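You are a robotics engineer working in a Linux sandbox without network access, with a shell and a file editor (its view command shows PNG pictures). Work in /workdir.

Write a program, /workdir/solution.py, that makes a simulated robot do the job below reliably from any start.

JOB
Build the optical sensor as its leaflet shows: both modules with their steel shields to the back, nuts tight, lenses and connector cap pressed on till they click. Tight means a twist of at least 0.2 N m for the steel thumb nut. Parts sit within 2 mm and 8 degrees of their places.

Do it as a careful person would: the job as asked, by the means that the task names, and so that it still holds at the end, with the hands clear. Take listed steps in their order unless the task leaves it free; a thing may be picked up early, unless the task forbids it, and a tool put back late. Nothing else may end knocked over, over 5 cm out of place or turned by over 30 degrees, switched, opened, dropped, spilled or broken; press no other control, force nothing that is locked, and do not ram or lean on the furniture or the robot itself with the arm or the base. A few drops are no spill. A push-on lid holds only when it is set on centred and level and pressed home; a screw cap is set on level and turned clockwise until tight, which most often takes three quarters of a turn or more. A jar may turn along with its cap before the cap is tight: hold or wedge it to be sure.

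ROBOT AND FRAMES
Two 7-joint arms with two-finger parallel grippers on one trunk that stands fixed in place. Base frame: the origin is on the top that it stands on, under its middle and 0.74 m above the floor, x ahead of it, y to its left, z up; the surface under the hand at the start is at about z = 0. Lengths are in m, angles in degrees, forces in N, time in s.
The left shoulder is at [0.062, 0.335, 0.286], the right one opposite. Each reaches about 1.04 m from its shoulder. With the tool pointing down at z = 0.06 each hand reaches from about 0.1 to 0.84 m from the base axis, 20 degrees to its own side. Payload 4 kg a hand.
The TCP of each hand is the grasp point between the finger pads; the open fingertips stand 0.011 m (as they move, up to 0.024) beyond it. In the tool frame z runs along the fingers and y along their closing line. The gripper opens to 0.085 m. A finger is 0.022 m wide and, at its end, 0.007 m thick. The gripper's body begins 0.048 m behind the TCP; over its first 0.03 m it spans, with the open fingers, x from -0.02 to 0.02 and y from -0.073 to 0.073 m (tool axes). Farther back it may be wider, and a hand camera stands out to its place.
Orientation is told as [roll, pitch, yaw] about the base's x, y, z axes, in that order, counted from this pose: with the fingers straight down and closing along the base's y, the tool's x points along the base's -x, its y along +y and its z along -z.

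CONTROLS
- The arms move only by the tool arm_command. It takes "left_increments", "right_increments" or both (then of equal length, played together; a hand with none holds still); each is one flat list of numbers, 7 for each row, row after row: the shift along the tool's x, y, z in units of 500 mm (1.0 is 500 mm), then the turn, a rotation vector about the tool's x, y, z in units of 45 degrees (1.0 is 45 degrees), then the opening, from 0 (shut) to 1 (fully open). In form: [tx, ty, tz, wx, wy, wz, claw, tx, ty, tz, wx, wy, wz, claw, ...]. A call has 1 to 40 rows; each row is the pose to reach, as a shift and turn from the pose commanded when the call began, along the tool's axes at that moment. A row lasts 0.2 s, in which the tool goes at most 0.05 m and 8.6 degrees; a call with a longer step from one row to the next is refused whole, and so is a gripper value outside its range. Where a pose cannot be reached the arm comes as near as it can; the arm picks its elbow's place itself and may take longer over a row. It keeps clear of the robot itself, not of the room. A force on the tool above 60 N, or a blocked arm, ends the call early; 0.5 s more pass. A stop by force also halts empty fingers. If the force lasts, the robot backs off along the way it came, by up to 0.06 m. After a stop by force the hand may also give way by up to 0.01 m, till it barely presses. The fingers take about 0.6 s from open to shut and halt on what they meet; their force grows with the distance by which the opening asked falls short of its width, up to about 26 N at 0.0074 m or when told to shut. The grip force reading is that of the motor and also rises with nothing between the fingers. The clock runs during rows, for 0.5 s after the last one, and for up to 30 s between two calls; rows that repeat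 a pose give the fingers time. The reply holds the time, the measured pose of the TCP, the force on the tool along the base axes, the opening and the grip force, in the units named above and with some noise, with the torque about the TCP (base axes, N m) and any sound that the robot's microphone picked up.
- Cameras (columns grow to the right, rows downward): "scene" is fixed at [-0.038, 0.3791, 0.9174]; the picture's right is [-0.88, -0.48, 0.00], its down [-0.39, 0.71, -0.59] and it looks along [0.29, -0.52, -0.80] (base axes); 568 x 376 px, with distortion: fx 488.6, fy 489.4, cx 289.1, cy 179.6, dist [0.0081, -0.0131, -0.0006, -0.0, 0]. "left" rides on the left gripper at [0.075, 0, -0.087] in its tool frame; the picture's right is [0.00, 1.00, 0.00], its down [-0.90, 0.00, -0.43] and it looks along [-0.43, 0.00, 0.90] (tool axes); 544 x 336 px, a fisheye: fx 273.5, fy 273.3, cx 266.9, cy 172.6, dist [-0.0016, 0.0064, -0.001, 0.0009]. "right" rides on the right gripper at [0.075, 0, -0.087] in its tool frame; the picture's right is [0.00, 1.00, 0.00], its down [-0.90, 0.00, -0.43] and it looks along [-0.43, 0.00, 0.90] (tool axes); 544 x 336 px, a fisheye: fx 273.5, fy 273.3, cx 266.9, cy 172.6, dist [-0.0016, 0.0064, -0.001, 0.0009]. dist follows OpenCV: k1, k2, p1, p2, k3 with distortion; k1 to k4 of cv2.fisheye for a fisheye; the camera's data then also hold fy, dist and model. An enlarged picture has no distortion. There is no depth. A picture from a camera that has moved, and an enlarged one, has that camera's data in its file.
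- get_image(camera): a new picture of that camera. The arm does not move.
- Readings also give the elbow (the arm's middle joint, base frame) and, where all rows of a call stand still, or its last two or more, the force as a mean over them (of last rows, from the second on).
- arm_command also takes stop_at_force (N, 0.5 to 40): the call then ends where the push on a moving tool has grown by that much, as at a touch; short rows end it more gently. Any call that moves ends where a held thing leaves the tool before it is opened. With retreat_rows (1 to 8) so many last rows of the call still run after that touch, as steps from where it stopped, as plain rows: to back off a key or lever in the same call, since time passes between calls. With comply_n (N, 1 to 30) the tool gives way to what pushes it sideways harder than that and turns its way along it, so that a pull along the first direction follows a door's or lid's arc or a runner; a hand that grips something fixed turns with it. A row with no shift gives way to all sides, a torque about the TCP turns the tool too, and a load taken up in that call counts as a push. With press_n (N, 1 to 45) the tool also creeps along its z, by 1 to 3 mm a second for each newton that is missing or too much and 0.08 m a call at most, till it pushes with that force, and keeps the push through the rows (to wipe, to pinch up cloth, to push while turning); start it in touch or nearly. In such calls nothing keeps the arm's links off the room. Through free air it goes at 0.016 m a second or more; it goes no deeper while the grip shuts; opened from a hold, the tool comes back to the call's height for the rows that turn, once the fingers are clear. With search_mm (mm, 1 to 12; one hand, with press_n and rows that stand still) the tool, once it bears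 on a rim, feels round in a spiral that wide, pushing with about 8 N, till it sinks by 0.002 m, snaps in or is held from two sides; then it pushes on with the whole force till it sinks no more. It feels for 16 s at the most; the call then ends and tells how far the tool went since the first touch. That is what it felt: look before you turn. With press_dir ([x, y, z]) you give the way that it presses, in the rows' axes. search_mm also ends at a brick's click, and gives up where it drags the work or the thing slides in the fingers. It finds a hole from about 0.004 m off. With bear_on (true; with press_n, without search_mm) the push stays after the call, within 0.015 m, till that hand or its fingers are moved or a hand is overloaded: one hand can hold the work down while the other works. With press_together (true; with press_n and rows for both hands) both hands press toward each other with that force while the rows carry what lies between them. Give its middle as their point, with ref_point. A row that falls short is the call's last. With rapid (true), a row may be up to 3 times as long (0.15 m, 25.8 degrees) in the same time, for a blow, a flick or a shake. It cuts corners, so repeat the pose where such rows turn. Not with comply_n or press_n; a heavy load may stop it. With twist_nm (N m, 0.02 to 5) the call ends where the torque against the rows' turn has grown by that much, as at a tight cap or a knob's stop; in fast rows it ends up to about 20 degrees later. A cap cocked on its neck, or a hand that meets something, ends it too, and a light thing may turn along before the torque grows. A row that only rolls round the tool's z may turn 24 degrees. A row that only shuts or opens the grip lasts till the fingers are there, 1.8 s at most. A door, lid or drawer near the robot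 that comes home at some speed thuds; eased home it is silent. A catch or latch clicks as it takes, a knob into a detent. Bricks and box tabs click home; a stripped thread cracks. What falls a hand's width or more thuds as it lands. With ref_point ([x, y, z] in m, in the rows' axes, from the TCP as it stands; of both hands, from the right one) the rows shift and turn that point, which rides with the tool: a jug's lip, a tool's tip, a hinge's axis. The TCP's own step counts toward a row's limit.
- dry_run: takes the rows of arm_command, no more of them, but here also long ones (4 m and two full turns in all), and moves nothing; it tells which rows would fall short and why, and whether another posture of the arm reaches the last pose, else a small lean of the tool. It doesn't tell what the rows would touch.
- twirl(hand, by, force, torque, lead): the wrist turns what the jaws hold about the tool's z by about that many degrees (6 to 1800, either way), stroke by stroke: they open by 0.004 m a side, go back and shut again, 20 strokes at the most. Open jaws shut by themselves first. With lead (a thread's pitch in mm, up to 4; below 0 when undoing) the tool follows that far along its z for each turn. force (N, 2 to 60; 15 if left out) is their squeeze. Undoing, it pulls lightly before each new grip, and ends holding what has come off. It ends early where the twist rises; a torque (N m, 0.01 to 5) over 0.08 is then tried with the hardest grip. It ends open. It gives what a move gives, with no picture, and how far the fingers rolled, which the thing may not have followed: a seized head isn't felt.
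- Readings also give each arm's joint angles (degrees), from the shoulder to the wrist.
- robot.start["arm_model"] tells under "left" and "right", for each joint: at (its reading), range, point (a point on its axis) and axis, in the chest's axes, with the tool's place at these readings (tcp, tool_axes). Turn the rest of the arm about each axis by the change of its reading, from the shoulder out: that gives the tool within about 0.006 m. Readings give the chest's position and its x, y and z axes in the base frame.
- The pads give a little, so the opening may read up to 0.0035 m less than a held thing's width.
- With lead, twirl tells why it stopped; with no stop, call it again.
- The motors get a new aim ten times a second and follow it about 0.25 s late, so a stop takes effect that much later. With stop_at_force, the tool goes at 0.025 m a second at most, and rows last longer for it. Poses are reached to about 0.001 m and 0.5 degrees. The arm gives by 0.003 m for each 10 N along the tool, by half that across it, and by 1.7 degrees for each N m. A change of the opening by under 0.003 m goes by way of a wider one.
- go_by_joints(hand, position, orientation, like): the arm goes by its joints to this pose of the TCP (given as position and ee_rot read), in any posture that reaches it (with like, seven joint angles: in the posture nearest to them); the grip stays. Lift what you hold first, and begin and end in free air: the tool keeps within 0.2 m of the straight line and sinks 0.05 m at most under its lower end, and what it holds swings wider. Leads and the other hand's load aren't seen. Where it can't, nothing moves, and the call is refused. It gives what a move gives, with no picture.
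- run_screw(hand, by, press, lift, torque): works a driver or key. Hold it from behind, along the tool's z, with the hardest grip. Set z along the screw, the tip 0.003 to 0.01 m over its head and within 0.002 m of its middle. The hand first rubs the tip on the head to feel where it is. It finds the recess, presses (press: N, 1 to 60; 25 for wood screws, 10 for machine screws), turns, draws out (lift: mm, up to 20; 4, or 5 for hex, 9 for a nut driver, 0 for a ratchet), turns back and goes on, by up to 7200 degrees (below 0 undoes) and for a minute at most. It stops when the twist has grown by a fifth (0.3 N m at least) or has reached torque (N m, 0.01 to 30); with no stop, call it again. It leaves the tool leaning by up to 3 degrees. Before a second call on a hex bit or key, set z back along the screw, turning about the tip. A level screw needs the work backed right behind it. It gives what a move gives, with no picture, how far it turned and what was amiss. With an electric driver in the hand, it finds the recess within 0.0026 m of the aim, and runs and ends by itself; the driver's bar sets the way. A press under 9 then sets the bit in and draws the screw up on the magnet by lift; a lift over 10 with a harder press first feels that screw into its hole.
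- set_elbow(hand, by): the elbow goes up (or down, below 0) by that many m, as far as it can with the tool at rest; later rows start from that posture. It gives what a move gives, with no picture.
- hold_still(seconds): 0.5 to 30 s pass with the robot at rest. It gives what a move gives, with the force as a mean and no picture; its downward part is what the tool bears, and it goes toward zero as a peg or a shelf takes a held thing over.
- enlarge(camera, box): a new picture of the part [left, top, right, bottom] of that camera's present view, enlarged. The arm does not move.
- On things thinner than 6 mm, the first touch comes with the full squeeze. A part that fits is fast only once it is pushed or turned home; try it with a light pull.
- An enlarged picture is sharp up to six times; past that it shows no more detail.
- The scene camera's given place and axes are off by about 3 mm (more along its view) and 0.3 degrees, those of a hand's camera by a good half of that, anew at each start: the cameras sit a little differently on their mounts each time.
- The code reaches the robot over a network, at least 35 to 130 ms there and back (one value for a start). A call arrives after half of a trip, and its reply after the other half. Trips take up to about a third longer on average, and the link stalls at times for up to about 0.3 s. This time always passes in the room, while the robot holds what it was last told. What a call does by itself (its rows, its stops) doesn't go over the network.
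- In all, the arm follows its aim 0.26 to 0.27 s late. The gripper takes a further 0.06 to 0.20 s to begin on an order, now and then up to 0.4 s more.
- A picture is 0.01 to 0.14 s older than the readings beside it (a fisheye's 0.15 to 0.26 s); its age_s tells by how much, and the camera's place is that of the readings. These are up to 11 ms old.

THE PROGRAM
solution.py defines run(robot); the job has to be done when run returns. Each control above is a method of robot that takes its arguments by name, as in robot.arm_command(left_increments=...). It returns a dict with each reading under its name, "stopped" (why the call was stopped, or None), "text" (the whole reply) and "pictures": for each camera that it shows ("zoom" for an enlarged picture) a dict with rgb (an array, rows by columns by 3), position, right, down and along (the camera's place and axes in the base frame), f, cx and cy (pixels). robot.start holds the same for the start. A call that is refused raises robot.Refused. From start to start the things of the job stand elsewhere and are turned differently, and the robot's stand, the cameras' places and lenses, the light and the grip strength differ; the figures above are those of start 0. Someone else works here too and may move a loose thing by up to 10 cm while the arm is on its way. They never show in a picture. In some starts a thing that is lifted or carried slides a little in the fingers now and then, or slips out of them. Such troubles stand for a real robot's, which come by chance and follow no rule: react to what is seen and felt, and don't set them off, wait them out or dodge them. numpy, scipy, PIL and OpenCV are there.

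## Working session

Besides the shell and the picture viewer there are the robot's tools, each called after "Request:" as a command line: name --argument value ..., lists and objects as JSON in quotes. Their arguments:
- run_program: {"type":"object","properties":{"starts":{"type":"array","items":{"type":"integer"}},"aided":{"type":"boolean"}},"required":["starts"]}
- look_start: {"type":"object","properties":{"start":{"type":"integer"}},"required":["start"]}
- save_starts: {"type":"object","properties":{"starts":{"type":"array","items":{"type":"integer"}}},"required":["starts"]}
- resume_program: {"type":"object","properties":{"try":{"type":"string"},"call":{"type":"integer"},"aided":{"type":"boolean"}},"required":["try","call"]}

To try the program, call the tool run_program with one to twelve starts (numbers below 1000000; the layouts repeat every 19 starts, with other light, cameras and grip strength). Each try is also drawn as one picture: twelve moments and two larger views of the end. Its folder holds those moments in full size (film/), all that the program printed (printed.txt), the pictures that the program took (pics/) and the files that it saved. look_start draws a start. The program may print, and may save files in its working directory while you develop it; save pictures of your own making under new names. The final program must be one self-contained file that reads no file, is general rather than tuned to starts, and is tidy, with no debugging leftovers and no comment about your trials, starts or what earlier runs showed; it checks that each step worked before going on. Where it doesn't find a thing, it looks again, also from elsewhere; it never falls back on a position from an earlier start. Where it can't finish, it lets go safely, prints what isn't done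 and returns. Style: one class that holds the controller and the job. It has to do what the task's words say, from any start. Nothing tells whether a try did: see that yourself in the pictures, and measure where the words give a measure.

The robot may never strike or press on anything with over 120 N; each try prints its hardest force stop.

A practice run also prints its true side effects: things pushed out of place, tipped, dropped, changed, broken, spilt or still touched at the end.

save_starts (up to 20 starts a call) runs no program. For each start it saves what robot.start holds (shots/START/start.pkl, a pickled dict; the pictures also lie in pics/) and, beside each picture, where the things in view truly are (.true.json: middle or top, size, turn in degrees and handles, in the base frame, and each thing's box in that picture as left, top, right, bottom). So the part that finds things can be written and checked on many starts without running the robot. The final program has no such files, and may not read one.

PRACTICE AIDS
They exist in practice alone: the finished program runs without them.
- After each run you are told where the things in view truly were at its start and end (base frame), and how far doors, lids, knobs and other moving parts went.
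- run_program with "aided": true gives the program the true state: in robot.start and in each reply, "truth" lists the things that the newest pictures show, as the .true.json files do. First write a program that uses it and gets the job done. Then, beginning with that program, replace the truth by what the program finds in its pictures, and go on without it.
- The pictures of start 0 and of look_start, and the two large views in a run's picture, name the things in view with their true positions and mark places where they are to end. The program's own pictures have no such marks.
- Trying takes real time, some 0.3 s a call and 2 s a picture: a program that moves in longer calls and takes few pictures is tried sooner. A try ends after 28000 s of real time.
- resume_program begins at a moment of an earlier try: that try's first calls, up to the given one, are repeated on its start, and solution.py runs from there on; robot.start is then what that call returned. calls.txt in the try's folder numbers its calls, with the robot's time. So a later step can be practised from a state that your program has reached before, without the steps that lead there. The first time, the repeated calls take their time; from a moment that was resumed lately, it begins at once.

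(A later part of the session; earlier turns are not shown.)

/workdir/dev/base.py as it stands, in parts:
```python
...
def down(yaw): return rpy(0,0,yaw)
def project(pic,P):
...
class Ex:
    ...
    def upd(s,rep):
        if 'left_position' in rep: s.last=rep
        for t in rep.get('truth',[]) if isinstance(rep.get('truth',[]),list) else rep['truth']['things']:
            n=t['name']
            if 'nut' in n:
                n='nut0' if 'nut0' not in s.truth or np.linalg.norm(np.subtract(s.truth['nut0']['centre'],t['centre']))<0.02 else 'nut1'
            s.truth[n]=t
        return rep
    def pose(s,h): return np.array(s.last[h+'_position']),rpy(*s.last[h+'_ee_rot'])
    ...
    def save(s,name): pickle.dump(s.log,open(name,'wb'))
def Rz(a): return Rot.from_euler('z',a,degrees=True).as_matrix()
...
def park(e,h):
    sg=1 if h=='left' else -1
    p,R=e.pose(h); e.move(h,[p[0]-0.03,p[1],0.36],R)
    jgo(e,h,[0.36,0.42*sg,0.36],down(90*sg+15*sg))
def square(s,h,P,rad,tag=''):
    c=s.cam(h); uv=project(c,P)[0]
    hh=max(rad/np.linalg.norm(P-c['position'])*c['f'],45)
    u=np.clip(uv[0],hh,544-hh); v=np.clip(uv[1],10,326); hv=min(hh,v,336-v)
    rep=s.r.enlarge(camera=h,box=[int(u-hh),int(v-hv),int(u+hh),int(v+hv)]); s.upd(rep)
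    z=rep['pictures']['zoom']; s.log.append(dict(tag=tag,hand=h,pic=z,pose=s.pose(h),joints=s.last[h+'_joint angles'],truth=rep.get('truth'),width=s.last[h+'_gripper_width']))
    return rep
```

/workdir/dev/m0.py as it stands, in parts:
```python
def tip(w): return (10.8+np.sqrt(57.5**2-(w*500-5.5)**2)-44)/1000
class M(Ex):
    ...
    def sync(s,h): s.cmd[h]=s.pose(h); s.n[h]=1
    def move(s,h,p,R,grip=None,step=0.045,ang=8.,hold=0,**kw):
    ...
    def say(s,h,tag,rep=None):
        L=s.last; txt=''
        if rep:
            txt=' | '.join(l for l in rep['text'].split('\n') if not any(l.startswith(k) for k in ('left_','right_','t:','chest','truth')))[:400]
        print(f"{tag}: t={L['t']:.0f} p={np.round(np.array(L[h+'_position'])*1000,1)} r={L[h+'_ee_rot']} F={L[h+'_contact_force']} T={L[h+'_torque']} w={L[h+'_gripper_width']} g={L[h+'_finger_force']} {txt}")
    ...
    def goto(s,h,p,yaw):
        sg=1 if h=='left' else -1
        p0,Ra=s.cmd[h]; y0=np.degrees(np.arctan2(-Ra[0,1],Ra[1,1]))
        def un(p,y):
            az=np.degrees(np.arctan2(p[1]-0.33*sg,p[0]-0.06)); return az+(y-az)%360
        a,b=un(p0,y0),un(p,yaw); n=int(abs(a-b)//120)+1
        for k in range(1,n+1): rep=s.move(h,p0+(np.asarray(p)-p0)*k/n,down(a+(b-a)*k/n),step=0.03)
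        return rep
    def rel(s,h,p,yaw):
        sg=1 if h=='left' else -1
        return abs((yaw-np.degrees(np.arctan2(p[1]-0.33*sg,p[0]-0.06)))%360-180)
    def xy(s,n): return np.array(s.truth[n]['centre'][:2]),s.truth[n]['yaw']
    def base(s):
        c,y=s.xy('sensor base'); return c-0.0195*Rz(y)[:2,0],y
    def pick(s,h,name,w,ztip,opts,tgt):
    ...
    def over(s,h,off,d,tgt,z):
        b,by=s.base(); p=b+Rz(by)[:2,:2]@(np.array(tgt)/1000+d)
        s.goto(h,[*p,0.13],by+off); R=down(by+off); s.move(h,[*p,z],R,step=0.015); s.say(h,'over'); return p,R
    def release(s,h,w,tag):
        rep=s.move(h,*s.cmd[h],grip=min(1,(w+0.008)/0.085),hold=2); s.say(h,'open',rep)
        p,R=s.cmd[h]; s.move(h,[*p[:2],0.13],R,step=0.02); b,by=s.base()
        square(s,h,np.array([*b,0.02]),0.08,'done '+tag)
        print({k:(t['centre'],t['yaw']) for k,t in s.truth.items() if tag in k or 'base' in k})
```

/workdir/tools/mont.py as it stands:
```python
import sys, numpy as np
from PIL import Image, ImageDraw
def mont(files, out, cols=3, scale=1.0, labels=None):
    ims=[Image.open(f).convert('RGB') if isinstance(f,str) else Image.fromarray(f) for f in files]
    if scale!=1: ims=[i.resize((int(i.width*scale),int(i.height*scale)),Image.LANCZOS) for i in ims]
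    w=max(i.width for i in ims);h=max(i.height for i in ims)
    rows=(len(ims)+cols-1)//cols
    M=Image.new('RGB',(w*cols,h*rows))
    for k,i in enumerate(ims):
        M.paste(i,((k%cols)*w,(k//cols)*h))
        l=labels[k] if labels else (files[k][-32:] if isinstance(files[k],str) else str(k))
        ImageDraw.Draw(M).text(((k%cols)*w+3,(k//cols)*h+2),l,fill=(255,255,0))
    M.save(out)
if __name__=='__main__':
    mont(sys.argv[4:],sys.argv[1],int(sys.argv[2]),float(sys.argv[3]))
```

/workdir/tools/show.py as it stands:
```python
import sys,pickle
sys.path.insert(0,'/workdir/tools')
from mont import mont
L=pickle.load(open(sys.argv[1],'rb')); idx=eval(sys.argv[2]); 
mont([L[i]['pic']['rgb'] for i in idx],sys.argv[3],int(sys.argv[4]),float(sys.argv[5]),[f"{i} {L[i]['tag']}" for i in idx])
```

```bash
cd /workdir; sed -e 's/right joints allow a turn[^|]*//' -e 's/; the commanded pose now.*//' runs/011_start11/printed.txt | cut -c1-520 | head -40; python3 - <<'E'
import pickle
print(len(pickle.load(open('runs/011_start11/m2.pkl','rb'))))
E
python3 tools/show.py runs/011_start11/m2.pkl "range(len(L))" out/m1.png 6 0.6
```

```text
down nutA: t=151 p=[ 386.1 -406.8   28.3] r=[0.0, -0.1, 178.3] F=[0.0, -0.3, 1.0] T=[0.02, -0.03, 0.03] w=0.0383 g=0.1 
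shut: t=153 p=[ 386.  -406.8   28.4] r=[0.0, -0.1, 178.3] F=[0.1, 0.1, 1.6] T=[-0.06, 0.01, 0.03] w=0.0246 g=23.9 
up: t=155 p=[ 386.7 -408.3  131.2] r=[0.0, 0.0, 178.2] F=[0.3, 0.1, 0.6] T=[-0.01, 0.01, 0.0] w=0.0246 g=23.2 
over: t=159 p=[ 361.9 -159.9   89.1] r=[0.0, -0.1, 177.9] F=[0.5, -0.4, -0.3] T=[0.0, -0.01, 0.0] w=0.0246 g=24.2 
insert: t=161 p=[ 362.1 -160.    77.1] r=[0.1, -0.1, 177.8] F=[-0.3, 0.5, 0.8] T=[-0.05, -0.05, 0.02] w=0.0246 g=23.4 | stopped in row 8 (right hand): the force on the tool changed by as much as was asked
bottom at 48.7
twirl: t=224 p=[ 361.2 -160.8   74.2] r=[0.9, -0.1, -11.9] F=[-0.3, -0.3, 0.5] T=[0.02, -0.01, -0.02] w=0.0376 g=0.0 fingers rolled: 910.0 | strokes: 6
596, 0.3336, 0.7089]
right_position: [0.3612, -0.1608, 0.0742]
right_ee_rot: [0.9, -0.1, -11.9]
right_contact_force: [-0.3, -0.3, 0.5]
right_mean force: [0.11, -0.13, 0.08]
right_torque: [0.02, -0.01, -0.02]
right_gripper_width: 0.0376
right_finger_force: 0.0
right_joint angles: [66.5, 35.8, 53.5, 125.8, -47.3, 40.9, -171.7]
right_elbow: [0.1665, -0.1036, 0.6235]
chest position: [0.0, 0.0001, 0.2857]
chest axes: [[1.0, 0.0, 0.0], [0.0, 1.0, 0.0], [0.0, 0.0, 1.0]]
fingers rolled: 910.0
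strokes: 6
bottom at 45.8
[('sensor base', [0.433, -0.163, 0.028], -2.0), ('steel thumb nut', [0.362, -0.161, 0.054], 53.0), ('steel thumb nut', [0.351, 0.019, 0.008], -7.0)]
twirl: t=296 p=[ 361.1 -159.9   72.7] r=[0.4, -0.6, -12.5] F=[-0.7, 0.0, -0.1] T=[0.01, 0.02, 0.0] w=0.037 g=0.0 fingers rolled: 900.0 | strokes: 6

bottom at 44.3
[('sensor base', [0.433, -0.163, 0.028], -2.0), ('steel thumb nut', [0.362, -0.16, 0.051], -120.0), ('steel thumb nut', [0.351, 0.019, 0.008], -7.0)]
twirl: t=346 p=[ 362.  -159.7   71.9] r=[-0.9, 0.1, 139.7] F=[0.5, -1.1, -0.3] T=[-0.01, 0.0, 0.0] w=0.0361 g=0.0 fingers rolled: 372.0 | strokes: 5 | stopped: the twist at the wrist rose to the torque asked for

bottom at 43.5
[('sensor base', [0.433, -0.162, 0.028], -3.0), ('steel thumb nut', [0.362, -0.159, 0.05], -146.0), ('steel thumb nut', [0.351, 0.019, 0.008], -7.0)]
down red lens barrel: t=353 p=[ 411.6 -313.8   30.9] r=[0.1, 0.1, 178.1] F=[0.9, -0.4, 0.8] T=[0.02, 0.01, 0.01] w=0.0381 g=0.0 
shut: t=354 p=[ 412.5 -313.1   31. ] r=[0.1, 0.1, 177.6] F=[-0.2, 0.5, 0.2] T=[0.0, 0.0, -0.01] w=0.0236 g=24.2 
up: t=356 p=[ 411.6 -313.6  130.6] r=[0.1, 0.1, 177.6] F=[0.6, 0.5, -1.0] T=[0.01, 0.06, 0.02] w=0.0236 g=23.6 
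over: t=359 p=[ 395.1 -160.    81.1] r=[-0.1, -0.2, 176.9] F=[-0.4, -0.4, 0.0] T=[-0.02, 0.01, -0.01] w=0.0236 g=23.7 
insert: t=362 p=[ 394.5 -160.8   70.6] r=[0.2, -0.2, 176.9] F=[-2.0, -1.6, -1.6] T=[-0.04, -0.01, 0.0] w=0.0236 g=24.0 | heard: snap | stopped in row 7 (right hand): the force on the tool changed by as much as was asked
bottom at 39.6
press 8: t=364 p=[ 394.5 -160.7   70.6] r=[0.1, -0.2, 176.9] F=[-4.7, -2.9, 9.1] T=[-0.14, 0.11, -0.02] w=0.0236 g=24.0 
bottom at 39.6
press 15: t=366 p=[ 394.6 -160.6   70.5] r=[0.1, -0.2, 176.9] F=[-6.4, -4.2, 16.8] T=[-0.14, 0.15, 0.01] w=0.0236 g=24.0 
17
```

View /workdir/out/m1.png

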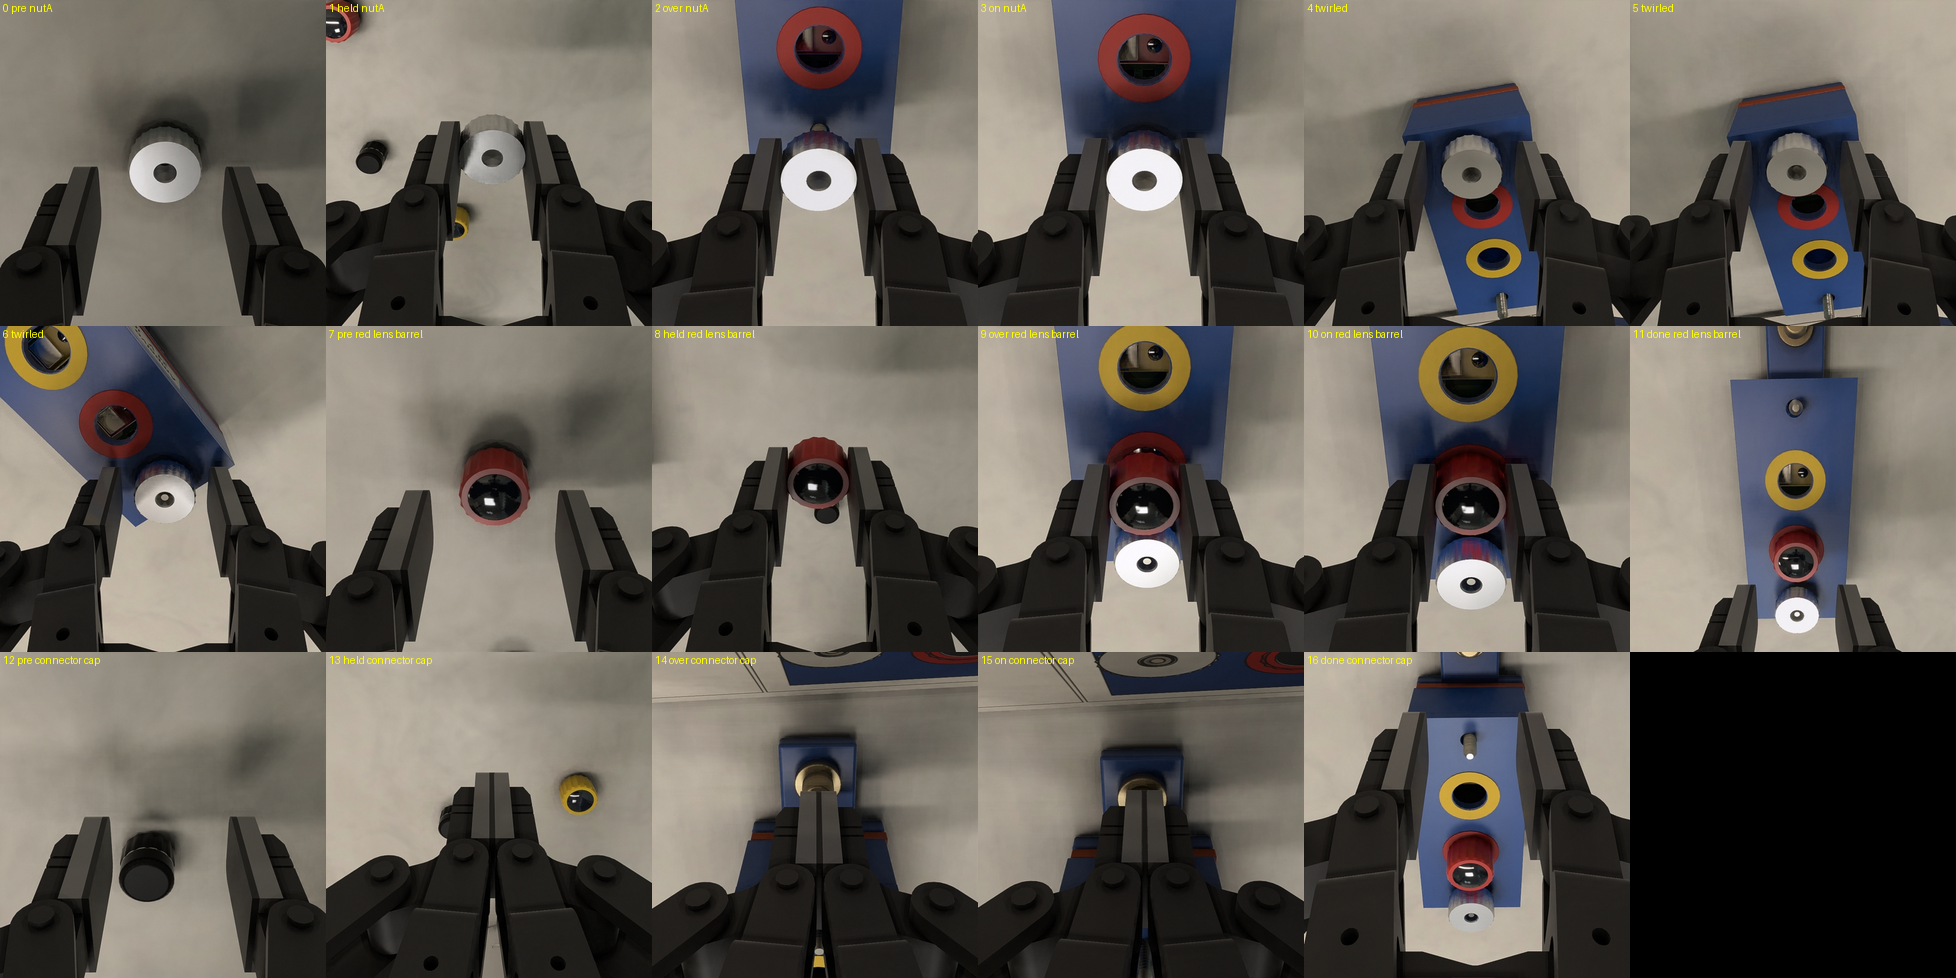

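```bash
cd /workdir; grep -n twirl runs/011_start11/calls.txt; sed -n '1,3p;108,122p' runs/011_start11/calls.txt; cat > dev/m3.py <<'E'
def run(robot):
    e=M(robot); h='right'; e.grip[h]=e.last[h+'_gripper_width']/0.085
    e.truth={}
    for n,c,y in (('sensor base',(0.433,-0.1622),-2.7),('red lens barrel',(0.412,-0.314),0),('connector cap',(0.309,-0.317),0)):
        e.truth[n]=dict(centre=[*c,0],yaw=y)
    def rnd(name,w,zt,tgt,ztop):
        for k in range(3):
            c,_=e.xy(name); e.truth[name]['yaw']=-2
            off,d,zg=e.pick(h,name,w,zt,(0,180),tgt)
            if e.last[h+'_gripper_width']>0.01: break
            e.upd(robot.get_image(camera=h))
        p,R=e.over(h,off,d,tgt,ztop+zg)
        for k in range(30):
            p0=e.cmd[h][0]
            rep=e.move(h,[*p,p0[2]-(0.001 if k else 0.005)],R,step=0.001); 
            print('  z',round((e.pose(h)[0][2]-zg)*1000,1),rep[h+'_contact_force'],rep.get('heard'))
            if rep.get('heard') or rep[h+'_contact_force'][2]>20: break
        print([k for k in rep if not k.startswith(('left','right'))])
        return zg
    try:
        rep=e.move(h,*e.cmd[h],grip=0,hold=2); e.say(h,'shut',rep)
        for k in range(8):
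            p,R=e.cmd[h]; rep=e.move(h,p,R@Rz(1),hold=3); e.say(h,'turn',rep)
            if abs(rep[h+'_torque'][2])>0.33: break
        e.release(h,0.026,'nut')
        for name,w,tgt,zt in (('red lens barrel',0.024,(-19,0),0.05),('connector cap',0.02,(88,0),0.026)):
            zg=rnd(name,w,0.007,tgt,zt)
            for k in range(6):
                p,R=e.cmd[h]; rep=e.move(h,p+[0,0,0.0007],R,hold=2)
                print('  pull z',round((e.pose(h)[0][2]-zg)*1000,1),rep[h+'_contact_force'],rep.get('heard'))
                if rep.get('heard'): break
            p,R=e.cmd[h]; rep=e.move(h,p-[0,0,0.008],R,step=0.001,stop_at_force=6); e.say(h,'again',rep)
            e.release(h,w,name)
    finally: e.save('m3.pkl')
E
cat dev/base.py dev/m0.py dev/m3.py > solution.py
```

```text
106:106 224.1 s twirl
108:108 296.5 s twirl
110:110 345.9 s twirl
1 0.8 s arm_command
2 4.3 s go_by_joints
3 5.5 s arm_command
108 296.5 s twirl
109 296.6 s enlarge
110 345.9 s twirl
111 346.1 s enlarge
112 347.3 s arm_command
113 349.1 s arm_command
114 350.5 s arm_command
115 350.6 s enlarge
116 352.6 s arm_command
117 354.3 s arm_command
118 355.9 s arm_command
119 356.0 s enlarge
120 357.9 s arm_command
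121 359.3 s arm_command
122 359.4 s enlarge
```

Request:
resume_program --try "011_start11" --call 110 --aided true

```text
start 11: the program ran to its end; ended at 433 s after 71 calls; force stops 0; side effects: none; picture: runs/012_start11/film.png
truly, at the start (base frame, m): sensor base middle [0.433, -0.163, 0.028], turned -2.0 degrees; orange gasket middle [0.419, 0.057, 0.013], turned -90.0 degrees; circuit board middle [0.376, -0.064, 0.006], turned 62.0 degrees; light baffle middle [0.426, 0.213, 0.009], turned -57.0 degrees; sensor hood middle [0.304, -0.496, 0.015], turned 18.0 degrees; red emitter module middle [0.343, -0.258, 0.005], turned -122.0 degrees; yellow receiver module middle [0.274, 0.196, 0.005], turned 148.0 degrees; red lens barrel middle [0.412, -0.314, 0.009], turned 165.0 degrees; steel thumb nut middle [0.386, -0.408, 0.008], turned -122.0 degrees; yellow lens barrel middle [0.243, -0.374, 0.009], turned 166.0 degrees; steel thumb nut middle [0.351, 0.019, 0.008], turned -7.0 degrees; connector cap middle [0.309, -0.317, 0.009], turned 52.0 degrees; sensor leaflet middle [0.632, -0.149, 0.133], turned -90.0 degrees; gasket rest middle [0.419, 0.057, 0.005], turned -90.0 degrees
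truly, at the end (base frame, m): sensor base middle [0.433, -0.163, 0.028], turned -2.0 degrees; orange gasket middle [0.412, -0.162, 0.01], turned -2.0 degrees; circuit board middle [0.413, -0.162, 0.018], turned -3.0 degrees; light baffle middle [0.414, -0.162, 0.029], turned -3.0 degrees; sensor hood middle [0.413, -0.162, 0.028], turned -2.0 degrees; yellow receiver module middle [0.433, -0.163, 0.025], turned -3.0 degrees; red lens barrel middle [0.394, -0.161, 0.048], turned 165.0 degrees; steel thumb nut middle [0.361, -0.16, 0.05], turned -149.0 degrees; yellow lens barrel middle [0.243, -0.374, 0.009], turned 166.0 degrees; steel thumb nut middle [0.351, 0.019, 0.008], turned -7.0 degrees; connector cap middle [0.501, -0.166, 0.021], turned 51.0 degrees; sensor leaflet middle [0.632, -0.149, 0.133], turned -90.0 degrees; gasket rest middle [0.419, 0.057, 0.005], turned -90.0 degrees
in row 6 (right hand): the force on the tool changed by as much as was asked; the commanded pose now lies on the row's line, as far along as the tool got
open: t=390 p=[ 394.5 -161.2   70.1] r=[0.1, 0.0, 177.6] F=[-0.5, 0.6, 0.7] T=[-0.03, 0.0, 0.01] w=0.0316 g=0.1 right joints allow a turn about the tool's z of: [210.0, -270.0]
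{'sensor base': ([0.433, -0.163, 0.028], -2.0), 'red lens barrel': ([0.394, -0.161, 0.048], 165.0)}
down connector cap: t=398 p=[ 309.7 -316.5   31.3] r=[-0.2, 0.1, 178.1] F=[-0.5, 0.1, 0.2] T=[0.01, 0.02, 0.01] w=0.0336 g=0.1 right joints allow a turn about the tool's z of: [250.0, -260.0]
shut: t=399 p=[ 309.6 -316.5   31.2] r=[-0.2, 0.1, 178.1] F=[0.0, 0.4, 0.4] T=[-0.02, 0.0, -0.05] w=0.0203 g=23.6 right joints allow a turn about the tool's z of: [250.0, -260.0]
up: t=401 p=[ 309.2 -316.8  130.3] r=[-0.1, 0.0, 178.0] F=[0.3, -0.1, 0.6] T=[-0.03, 0.08, 0.01] w=0.0203 g=23.2 right joints allow a turn about the tool's z of: [270.0, -280.0]
over: t=405 p=[ 501.9 -165.6   56.9] r=[0.0, -0.1, 178.1] F=[0.7, 0.7, -1.1] T=[0.02, -0.02, 0.02] w=0.0203 g=23.2 
  z 19.6 [-0.4, -0.2, -1.0] None
  z 19.6 [0.4, -0.5, 0.8] None
  z 18.6 [-0.7, -0.2, 0.1] None
  z 17.5 [-0.2, 0.6, 0.1] None
  z 16.4 [-0.5, -1.1, 0.5] None
  z 15.5 [0.7, -0.1, 0.1] None
  z 14.4 [1.5, 0.4, -0.3] None
  z 13.8 [0.7, -0.9, -1.4] None
  z 12.4 [0.8, 0.0, 0.4] None
  z 12.2 [-0.5, -0.5, 1.9] None
  z 12.2 [-2.0, -0.9, 5.0] None
  z 12.3 [-2.1, -0.3, 6.1] None
  z 12.1 [-1.8, -1.9, 9.4] None
  z 12.1 [-1.5, -0.3, 8.4] None
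  z 11.1 [-1.0, -1.8, 8.5] snap
['stopped', 'text', 't', 'chest position', 'chest axes', 'heard', 'truth', 'pictures']
  pull z 11.1 [-2.8, -2.2, 9.3] None
  pull z 11.0 [-1.6, -2.6, 6.5] None
  pull z 11.0 [-0.5, -1.0, 6.8] None
  pull z 11.0 [-1.4, -0.6, 4.9] None
  pull z 11.0 [-1.5, -0.2, 3.0] None
  pull z 11.0 [-0.2, -0.3, 0.5] None
again: t=430 p=[ 502.2 -165.4   42.2] r=[0.0, 0.3, 177.9] F=[-0.8, -1.3, 0.2] T=[0.05, -0.01, 0.0] w=0.0203 g=24.2 right joints allow a turn about the tool's z of: [210.0, -250.0] | stopped in row 4 (right hand): the force on the tool changed by as much as was asked; the commanded pose now lies on the row's line, as far along as the tool got
open: t=432 p=[ 502.3 -165.4   42.2] r=[0.0, 0.3, 177.9] F=[-0.4, -1.0, 0.1] T=[-0.06, 0.0, -0.02] w=0.0279 g=0.1 right joints allow a turn about the tool's z of: [210.0, -250.0]
{'sensor base': ([0.433, -0.163, 0.028], -2.0), 'connector cap': ([0.501, -0.166, 0.021], 51.0)}
```

```bash
cd /workdir; sed -e 's/right joints allow a turn[^|]*//' -e 's/; the commanded pose now.*//' runs/012_start11/printed.txt | cut -c1-200 | head -50
```

```text
shut: t=346 p=[ 361.5 -160.7   70.7] r=[-0.8, -0.3, 140.0] F=[-1.6, -0.9, 0.2] T=[0.01, -0.1, -0.02] w=0.0242 g=23.9 
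turn: t=348 p=[ 361.5 -160.6   70.7] r=[-0.8, -0.2, 139.3] F=[0.7, 1.6, 0.0] T=[-0.05, 0.07, 0.19] w=0.0242 g=23.3 
turn: t=349 p=[ 361.5 -160.6   70.7] r=[-0.7, -0.2, 138.6] F=[0.1, -0.7, 2.8] T=[0.04, 0.12, 0.13] w=0.0242 g=23.6 
turn: t=351 p=[ 361.5 -160.6   70.7] r=[-0.7, -0.2, 137.4] F=[-0.1, 0.2, -0.7] T=[-0.05, 0.08, 0.19] w=0.0242 g=24.1 
turn: t=352 p=[ 361.5 -160.5   70.7] r=[-0.6, -0.2, 136.5] F=[-0.1, -0.5, 0.5] T=[-0.04, 0.02, 0.27] w=0.0242 g=24.2 
turn: t=354 p=[ 361.3 -160.5   70.7] r=[-1.0, -0.1, 135.3] F=[-1.3, 1.2, 0.7] T=[-0.07, -0.05, 0.23] w=0.0244 g=24.2 
turn: t=355 p=[ 361.3 -160.5   70.7] r=[-0.9, -0.1, 134.5] F=[0.8, -0.4, -0.4] T=[-0.02, -0.02, 0.2] w=0.0244 g=24.1 
turn: t=356 p=[ 361.4 -160.4   70.7] r=[-0.9, -0.3, 133.5] F=[-1.4, 0.1, 0.5] T=[-0.02, 0.06, 0.24] w=0.0244 g=23.8 
turn: t=358 p=[ 361.4 -160.5   70.6] r=[-0.8, -0.2, 132.5] F=[1.2, -0.7, 0.2] T=[-0.03, -0.01, 0.18] w=0.0244 g=23.9 
open: t=359 p=[ 361.4 -160.5   70.6] r=[-0.8, -0.3, 132.0] F=[0.3, -0.3, 0.6] T=[0.02, -0.03, 0.0] w=0.0344 g=0.1 
{'sensor base': ([0.433, -0.163, 0.028], -2.0), 'nut0': ([0.362, -0.16, 0.05], -149.0), 'nut1': ([0.351, 0.019, 0.008], -7.0)}
down red lens barrel: t=366 p=[ 411.6 -314.1   30.2] r=[-0.1, -0.2, 177.6] F=[-0.1, 0.6, -0.1] T=[0.03, 0.02, -0.01] w=0.0384 g=0.0 
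shut: t=368 p=[ 411.9 -313.9   30.5] r=[-0.1, -0.2, 177.6] F=[0.5, 0.1, 1.0] T=[0.03, 0.0, -0.02] w=0.0234 g=23.4 
up: t=369 p=[ 412.1 -314.5  129.7] r=[-0.2, 0.0, 177.7] F=[0.2, -0.6, -0.7] T=[0.05, 0.03, 0.01] w=0.0234 g=23.4 
over: t=372 p=[ 394.  -161.5   80.3] r=[-0.1, -0.1, 178.1] F=[0.5, -0.4, -0.2] T=[0.02, 0.01, 0.0] w=0.0234 g=23.9 
  z 45.1 [-0.3, 0.1, -0.1] None
  z 44.0 [-0.8, 0.4, -0.7] None
  z 42.9 [-0.3, -0.3, -0.3] None
  z 41.9 [1.1, 0.8, -0.6] None
  z 40.8 [0.0, -0.6, 0.6] None
  z 40.5 [-0.5, 0.2, 1.9] None
  z 39.3 [1.0, 0.9, 2.2] snap
['stopped', 'text', 't', 'chest position', 'chest axes', 'heard', 'truth', 'pictures']
  pull z 39.3 [0.1, -0.7, -0.1] None
  pull z 39.3 [0.0, 0.3, -3.8] None
  pull z 39.4 [1.0, 0.4, -6.4] None
  pull z 39.4 [0.6, 0.3, -6.5] None
  pull z 42.9 [-1.1, 0.3, 0.4] pop
again: t=388 p=[ 394.  -161.6   69.8] r=[0.2, 0.0, 178.1] F=[-1.1, 1.4, -0.6] T=[-0.15, 0.05, -0.01] w=0.0234 g=24.0 | heard: snap | stopped in row 6 (right hand): the force on the tool changed by as 
open: t=390 p=[ 394.5 -161.2   70.1] r=[0.1, 0.0, 177.6] F=[-0.5, 0.6, 0.7] T=[-0.03, 0.0, 0.01] w=0.0316 g=0.1 
{'sensor base': ([0.433, -0.163, 0.028], -2.0), 'red lens barrel': ([0.394, -0.161, 0.048], 165.0)}
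down connector cap: t=398 p=[ 309.7 -316.5   31.3] r=[-0.2, 0.1, 178.1] F=[-0.5, 0.1, 0.2] T=[0.01, 0.02, 0.01] w=0.0336 g=0.1 
shut: t=399 p=[ 309.6 -316.5   31.2] r=[-0.2, 0.1, 178.1] F=[0.0, 0.4, 0.4] T=[-0.02, 0.0, -0.05] w=0.0203 g=23.6 
up: t=401 p=[ 309.2 -316.8  130.3] r=[-0.1, 0.0, 178.0] F=[0.3, -0.1, 0.6] T=[-0.03, 0.08, 0.01] w=0.0203 g=23.2 
over: t=405 p=[ 501.9 -165.6   56.9] r=[0.0, -0.1, 178.1] F=[0.7, 0.7, -1.1] T=[0.02, -0.02, 0.02] w=0.0203 g=23.2 
  z 19.6 [-0.4, -0.2, -1.0] None
  z 19.6 [0.4, -0.5, 0.8] None
  z 18.6 [-0.7, -0.2, 0.1] None
  z 17.5 [-0.2, 0.6, 0.1] None
  z 16.4 [-0.5, -1.1, 0.5] None
  z 15.5 [0.7, -0.1, 0.1] None
  z 14.4 [1.5, 0.4, -0.3] None
  z 13.8 [0.7, -0.9, -1.4] None
  z 12.4 [0.8, 0.0, 0.4] None
  z 12.2 [-0.5, -0.5, 1.9] None
  z 12.2 [-2.0, -0.9, 5.0] None
  z 12.3 [-2.1, -0.3, 6.1] None
  z 12.1 [-1.8, -1.9, 9.4] None
  z 12.1 [-1.5, -0.3, 8.4] None
  z 11.1 [-1.0, -1.8, 8.5] snap
```

```bash
cd /workdir; cat > dev/m4.py <<'E'
def run(robot):
    e=M(robot); h='right'; e.grip[h]=e.last[h+'_gripper_width']/0.085
    def tr():
        r=robot.get_image(camera=h)
        return [(t['name'][-4:],t['centre'],t['yaw']) for t in r['truth'] if 'base' in t['name'] or ('nut' in t['name'] and t['centre'][2]>0.03)]
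    print(tr())
    rep=e.move(h,*e.cmd[h],grip=0,hold=2); print(tr())
    for tw in (0.15,0.2,0.25,0.3,0.35,0.4,0.5):
        p,R=e.cmd[h]; rep=e.move(h,p,R@Rz(12),ang=1.5,twist_nm=tw)
        print(tw,rep[h+'_ee_rot'],rep[h+'_torque'],rep[h+'_gripper_width'],rep['stopped'] and rep['stopped'][:90],rep.get('heard'),tr())
        p,R=e.cmd[h]; e.move(h,p,R@Rz(-0.7))
    for tq in (0.3,0.4):
        rep=e.upd(robot.twirl(hand=h,by=90,force=26,torque=tq,lead=1.0)); e.sync(h); e.say(h,'twirl',rep); print(tr())
E
cat dev/base.py dev/m0.py dev/m4.py > solution.py
```

```text
(no output)
```

Request:
resume_program --try "011_start11" --call 110 --aided true

```text
start 11: the program ran to its end; ended at 385 s after 28 calls; force stops 0; side effects: none; picture: runs/013_start11/film.png
truly, at the start (base frame, m): sensor base middle [0.433, -0.163, 0.028], turned -2.0 degrees; orange gasket middle [0.419, 0.057, 0.013], turned -90.0 degrees; circuit board middle [0.376, -0.064, 0.006], turned 62.0 degrees; light baffle middle [0.426, 0.213, 0.009], turned -57.0 degrees; sensor hood middle [0.304, -0.496, 0.015], turned 18.0 degrees; red emitter module middle [0.343, -0.258, 0.005], turned -122.0 degrees; yellow receiver module middle [0.274, 0.196, 0.005], turned 148.0 degrees; red lens barrel middle [0.412, -0.314, 0.009], turned 165.0 degrees; steel thumb nut middle [0.386, -0.408, 0.008], turned -122.0 degrees; yellow lens barrel middle [0.243, -0.374, 0.009], turned 166.0 degrees; steel thumb nut middle [0.351, 0.019, 0.008], turned -7.0 degrees; connector cap middle [0.309, -0.317, 0.009], turned 52.0 degrees; sensor leaflet middle [0.632, -0.149, 0.133], turned -90.0 degrees; gasket rest middle [0.419, 0.057, 0.005], turned -90.0 degrees
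truly, at the end (base frame, m): sensor base middle [0.433, -0.163, 0.028], turned -2.0 degrees; orange gasket middle [0.413, -0.162, 0.01], turned -3.0 degrees; circuit board middle [0.414, -0.162, 0.018], turned -3.0 degrees; light baffle middle [0.414, -0.162, 0.029], turned -3.0 degrees; sensor hood middle [0.413, -0.162, 0.028], turned -2.0 degrees; red lens barrel middle [0.412, -0.314, 0.009], turned 165.0 degrees; steel thumb nut middle [0.362, -0.16, 0.05], turned -148.0 degrees; yellow lens barrel middle [0.243, -0.374, 0.009], turned 166.0 degrees; steel thumb nut middle [0.351, 0.019, 0.008], turned -7.0 degrees; connector cap middle [0.309, -0.317, 0.009], turned 52.0 degrees; gasket rest middle [0.419, 0.057, 0.005], turned -90.0 degrees; sensor leaflet middle [0.632, -0.149, 0.133], turned -90.0 degrees
[('base', [0.433, -0.163, 0.028], -2.0), (' nut', [0.362, -0.16, 0.05], -146.0)]
[('base', [0.433, -0.163, 0.028], -2.0), (' nut', [0.362, -0.16, 0.05], -146.0)]
0.15 [-0.7, -0.3, 139.6] [-0.02, -0.02, -0.04] 0.0238 stopped in row 2 (right hand): the torque grew by the amount asked; the commanded pose is  None [('base', [0.433, -0.163, 0.028], -2.0), (' nut', [0.362, -0.16, 0.05], -146.0)]
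0.2 [-0.6, -0.3, 140.1] [-0.02, -0.01, -0.09] 0.0238 stopped in row 2 (right hand): the torque grew by the amount asked; the commanded pose is  None [('base', [0.433, -0.163, 0.028], -2.0), (' nut', [0.362, -0.16, 0.05], -146.0)]
0.25 [-0.5, -0.3, 140.5] [0.0, 0.0, -0.1] 0.0238 stopped in row 3 (right hand): the torque grew by the amount asked; the commanded pose is  None [('base', [0.433, -0.163, 0.028], -2.0), (' nut', [0.362, -0.16, 0.05], -146.0)]
0.3 [-0.4, -0.2, 140.0] [-0.01, 0.02, -0.06] 0.0238 stopped in row 3 (right hand): the torque grew by the amount asked; the commanded pose is  None [('base', [0.433, -0.163, 0.028], -2.0), (' nut', [0.362, -0.16, 0.05], -146.0)]
0.35 [-0.3, -0.2, 139.1] [0.0, 0.06, -0.06] 0.0238 stopped in row 3 (right hand): the torque grew by the amount asked; the commanded pose is  None [('base', [0.433, -0.163, 0.028], -2.0), (' nut', [0.362, -0.16, 0.05], -146.0)]
0.4 [-0.2, -0.3, 128.7] [0.04, -0.03, 0.19] 0.0248 None None [('base', [0.433, -0.163, 0.028], -2.0), (' nut', [0.362, -0.16, 0.05], -147.0)]
0.5 [-0.2, -0.4, 117.0] [-0.01, 0.0, 0.13] 0.0248 None None [('base', [0.433, -0.163, 0.028], -2.0), (' nut', [0.362, -0.16, 0.05], -147.0)]
twirl: t=376 p=[ 361.6 -160.8   70.5] r=[-0.1, -0.4, 101.2] F=[-0.3, 0.6, 0.7] T=[0.0, 0.03, 0.02] w=0.0371 g=0.0 fingers rolled: 11.0 | strokes: 2 | stopped: the twist at the wrist rose to the torque asked for
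[('base', [0.433, -0.163, 0.028], -2.0), (' nut', [0.362, -0.16, 0.05], -147.0)]
twirl: t=385 p=[ 362.  -160.    70.7] r=[0.3, -0.4, 11.4] F=[-0.6, -0.1, -0.7] T=[0.01, 0.0, 0.0] w=0.0371 g=0.1 fingers rolled: 90.0 | strokes: 2
[('base', [0.433, -0.163, 0.028], -2.0), (' nut', [0.362, -0.16, 0.05], -148.0)]
```

```bash
cd /workdir; cat > dev/m5.py <<'E'
def run(robot):
    e=M(robot); h='right'
    for a in ('left','right'): park(e,a); e.sync(a)
    for a in ('scene','left','right'): e.upd(robot.get_image(camera=a))
    b,y=e.base(); c=b+0.008*Rz(y)[:2,0]; yaw=min((y,y+180),key=lambda a:e.rel(h,c,a))
    e.grip[h]=0.85; e.goto(h,[*c,0.14],yaw); R=down(yaw); z=0.001+tip(0.056)
    rep=e.move(h,[*c,z],R,step=0.004,stop_at_force=3); e.say(h,'down',rep)
    rep=e.move(h,*e.cmd[h],grip=0,hold=2); e.say(h,'shut',rep)
    rep=e.move(h,[*c,z+0.045],R,step=0.01,hold=3); e.say(h,'up',rep); square(e,h,e.pose(h)[0]-[0,0,0.02],0.11,'held')
    e.goto(h,[0.33,-0.34+0.0,z+0.045],yaw+50); R=e.cmd[h][1]; square(e,h,e.pose(h)[0]-[0,0,0.02],0.11,'held')
    rep=e.move(h,[0.33,-0.34,z-0.003],R,step=0.003,stop_at_force=8); e.say(h,'set',rep)
    e.release(h,0.06,'base'); e.save('m5.pkl')
E
cat dev/base.py dev/m0.py dev/m5.py > solution.py
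```

```text
(no output)
```

Request:
run_program --starts '[2]' --aided true

```text
start 2: the program ran to its end; ended at 42 s after 18 calls; force stops 0; side effects: none; picture: runs/014_start2/film.png
truly, at the start (base frame, m): sensor base middle [0.378, -0.415, 0.028], turned -45.0 degrees; orange gasket middle [0.46, 0.095, 0.013], turned -117.0 degrees; circuit board middle [0.169, 0.014, 0.006], turned 93.0 degrees; light baffle middle [0.379, -0.064, 0.009], turned 54.0 degrees; sensor hood middle [0.456, -0.2, 0.015], turned 111.0 degrees; red emitter module middle [0.353, -0.147, 0.005], turned -162.0 degrees; yellow receiver module middle [0.115, 0.233, 0.005], turned 162.0 degrees; red lens barrel middle [0.164, -0.283, 0.009], turned 69.0 degrees; steel thumb nut middle [0.242, -0.544, 0.008], turned -68.0 degrees; yellow lens barrel middle [0.184, -0.234, 0.009], turned 145.0 degrees; steel thumb nut middle [0.309, -0.218, 0.008], turned 15.0 degrees; connector cap middle [0.459, -0.07, 0.009], turned 149.0 degrees; sensor leaflet middle [0.635, -0.104, 0.133], turned -90.0 degrees; gasket rest middle [0.46, 0.095, 0.005], turned -117.0 degrees
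truly, at the end (base frame, m): sensor base middle [0.341, -0.338, 0.028], turned 5.0 degrees; orange gasket middle [0.46, 0.095, 0.013], turned -117.0 degrees; circuit board middle [0.169, 0.014, 0.006], turned 93.0 degrees; light baffle middle [0.379, -0.064, 0.009], turned 54.0 degrees; sensor hood middle [0.456, -0.2, 0.015], turned 111.0 degrees; red emitter module middle [0.353, -0.147, 0.005], turned -162.0 degrees; yellow receiver module middle [0.115, 0.233, 0.005], turned 162.0 degrees; red lens barrel middle [0.164, -0.283, 0.009], turned 69.0 degrees; steel thumb nut middle [0.242, -0.544, 0.008], turned -68.0 degrees; yellow lens barrel middle [0.184, -0.234, 0.009], turned 145.0 degrees; steel thumb nut middle [0.309, -0.218, 0.008], turned 15.0 degrees; connector cap middle [0.459, -0.07, 0.009], turned 149.0 degrees; sensor leaflet middle [0.635, -0.104, 0.133], turned -90.0 degrees
down: t=29 p=[ 369.7 -406.9   21.7] r=[0.2, -0.1, 135.0] F=[0.1, 0.8, -0.1] T=[0.03, -0.01, 0.03] w=0.0721 g=0.0 right joints allow a turn about the tool's z of: [220.0, -280.0]
shut: t=30 p=[ 369.8 -407.    21.6] r=[0.2, 0.4, 135.0] F=[-0.3, -1.8, 0.3] T=[0.07, -0.06, -0.01] w=0.0563 g=40.5 right joints allow a turn about the tool's z of: [220.0, -280.0]
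up: t=32 p=[ 369.8 -406.7   66.8] r=[0.1, 0.3, 135.0] F=[-0.1, 0.4, -4.8] T=[0.0, 0.01, -0.02] w=0.0563 g=41.0 right joints allow a turn about the tool's z of: [220.0, -280.0]
set: t=38 p=[ 329.8 -339.3   21.9] r=[0.0, 0.0, -174.8] F=[-0.2, 0.7, -5.5] T=[0.0, 0.02, 0.01] w=0.0563 g=40.8 right joints allow a turn about the tool's z of: [260.0, -250.0] | stopped in row 16 (right hand): the force on the tool changed by as much as was asked; the commanded pose now lies on the row's line, as far along as the tool got
open: t=40 p=[ 330.  -339.3   21.6] r=[0.1, 0.1, -174.8] F=[0.2, 0.2, 0.3] T=[-0.02, 0.02, 0.0] w=0.0687 g=0.1 right joints allow a turn about the tool's z of: [260.0, -250.0]
{'sensor base': ([0.341, -0.338, 0.028], 5.0)}
```

```bash
cd /workdir; python3 tools/show.py runs/014_start2/m5.pkl "range(len(L))" out/m1.png 3 1
```

```text
(no output)
```

View /workdir/out/m1.png

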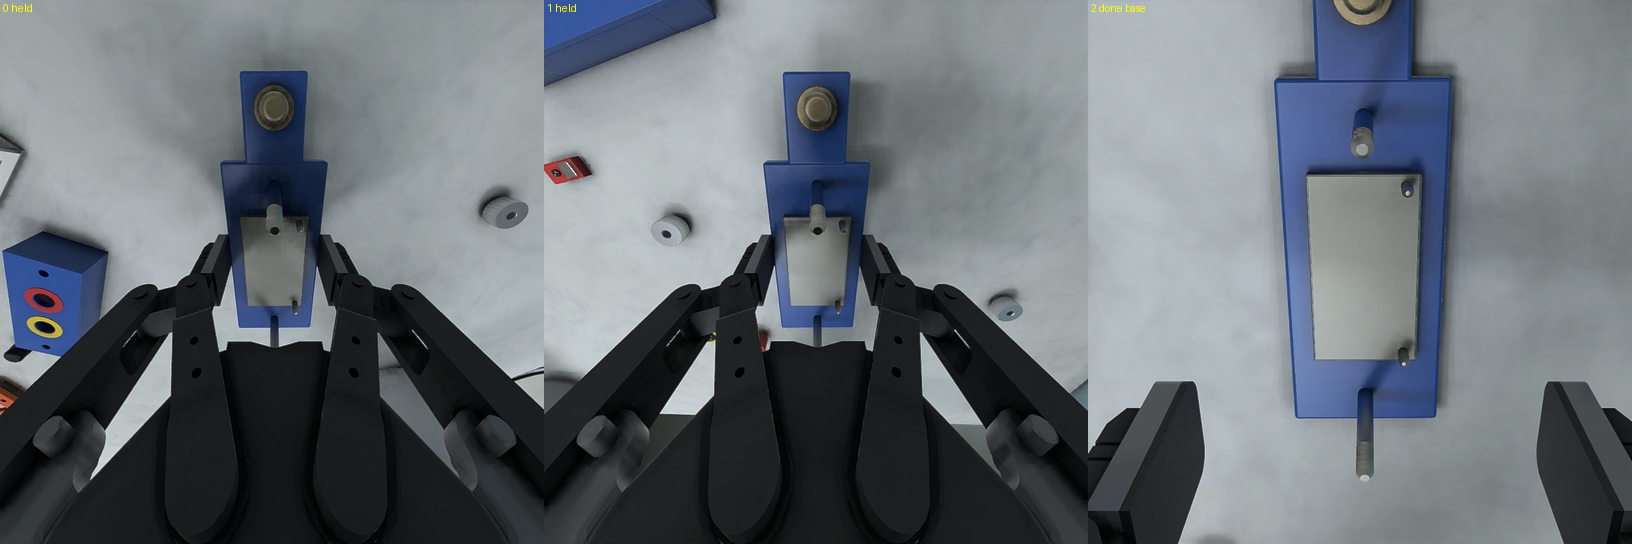

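```bash
cd /workdir; for r in 010_start11 011_start11 014_start2; do echo $r; ls -l --time-style=full-iso runs/$r | awk '{print $7,$9}' | cut -c1-8,19- | tr '\n' ';'; echo; ls -l --time-style=full-iso runs/$r/pics | awk '{print $7,$9}' | cut -c1-8,19- | grep png| tr '\n' ';'; echo; done; ls -l --time-style=full-iso dev | awk '{print $7,$9}'| cut -c1-8,19- | tr '\n' ';'; df -h /workdir | tail -1; nproc; uptime
```

```text
010_start11
 ;00:00:00 calls.txt;16:50:37 film;00:00:00 film.png;16:50:25 m1.pkl;16:50:25 pics;16:50:25 printed.txt;16:48:28 solution.py;
00:00:00 000_left.png;00:00:00 000_right.png;00:00:00 000_scene.png;00:00:00 007_scene.png;00:00:00 008_left.png;00:00:00 009_right.png;00:00:00 015_zoom.png;00:00:00 020_zoom.png;00:00:00 024_zoom.png;00:00:00 029_zoom.png;00:00:00 033_zoom.png;00:00:00 038_zoom.png;00:00:00 042_zoom.png;00:00:00 047_zoom.png;00:00:00 050_zoom.png;00:00:00 055_zoom.png;00:00:00 059_zoom.png;00:00:00 064_zoom.png;00:00:00 068_zoom.png;00:00:00 073_zoom.png;00:00:00 078_zoom.png;00:00:00 083_zoom.png;00:00:00 087_zoom.png;00:00:00 091_zoom.png;00:00:00 095_zoom.png;00:00:00 100_zoom.png;00:00:00 103_zoom.png;00:00:00 108_zoom.png;00:00:00 112_zoom.png;00:00:00 117_zoom.png;
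011_start11
 ;00:00:00 calls.txt;16:59:19 film;00:00:00 film.png;16:58:44 m2.pkl;16:58:44 pics;16:58:44 printed.txt;16:52:00 solution.py;
00:00:00 120_zoom.png;00:00:00 125_zoom.png;00:00:00 128_zoom.png;00:00:00 131_zoom.png;00:00:00 134_zoom.png;00:00:00 137_zoom.png;00:00:00 140_zoom.png;00:00:00 144_zoom.png;00:00:00 148_zoom.png;00:00:00 151_zoom.png;00:00:00 153_zoom.png;00:00:00 160_zoom.png;00:00:00 163_zoom.png;00:00:00 167_zoom.png;00:00:00 170_zoom.png;00:00:00 173_zoom.png;00:00:00 179_zoom.png;
014_start2
 ;00:00:00 calls.txt;17:17:27 film;00:00:00 film.png;17:17:12 m5.pkl;17:17:11 pics;17:17:11 printed.txt;17:16:14 solution.py;
00:00:00 000_left.png;00:00:00 000_right.png;00:00:00 000_scene.png;00:00:00 007_scene.png;00:00:00 008_left.png;00:00:00 009_right.png;00:00:00 015_zoom.png;00:00:00 018_zoom.png;00:00:00 023_zoom.png;
 ;16:39:26 base.py;16:23:15 e1.py;16:26:28 e2.py;16:29:00 e3.py;16:39:26 e4.py;16:44:52 e5.py;16:34:39 g1.py;16:35:14 g2.py;16:36:10 g3.py;16:36:59 g4.py;16:36:59 geo.py;16:48:16 m0.py;16:48:16 m1.py;16:51:48 m2.py;17:01:00 m3.py;17:09:57 m4.py;17:15:05 m5.py;/dev/vda        252G  1.6G   80G   2% /
2
 17:17:44 up  1:00,  0 users,  load average: 0.08, 0.04, 0.00
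```

```bash
cd /workdir; python3 - <<'E'
import pickle,sys,json,glob,numpy as np,cv2
sys.path.insert(0,'tools'); from mont import mont
exec(open('dev/base.py').read())
ims=[]
zs={}
for s in range(19):
    st=pickle.load(open(f'shots/{s}/start.pkl','rb')); c=st['pictures']['scene']
    for t in json.load(open(f'shots/{s}/pics/000_scene.true.json')):
        zs.setdefault(t['name'],set()).add((t['centre'][2],tuple(t['size'])))
    xs=np.arange(1.1,-0.3,-0.005); ys=np.arange(1.0,-1.0,-0.005); X,Y=np.meshgrid(xs,ys,indexing='ij')
    P=np.c_[X.ravel(),Y.ravel(),0*X.ravel()]; c2={k:v for k,v in c.items() if k!='dist'}
    uv=project(c2,P).astype(np.float32).reshape(*X.shape,2)
    im=cv2.remap(c['rgb'],uv[...,0],uv[...,1],cv2.INTER_LINEAR)
    for x in np.arange(-0.2,1.1,0.2):
        for y in np.arange(-0.8,0.9,0.2): cv2.circle(im,(int((1-y)/0.005),int((1.1-x)/0.005)),1,(255,0,255) if abs(x)<0.01 or abs(y)<0.01 else (0,255,255),-1)
    ims.append(im)
for k,v in zs.items(): print(k,v)
mont(ims,'out/m1.png',5,1,[str(i) for i in range(19)])
E
```

```text
Traceback (most recent call last):
  File "<stdin>", line 9, in <module>
TypeError: string indices must be integers, not 'str'
```

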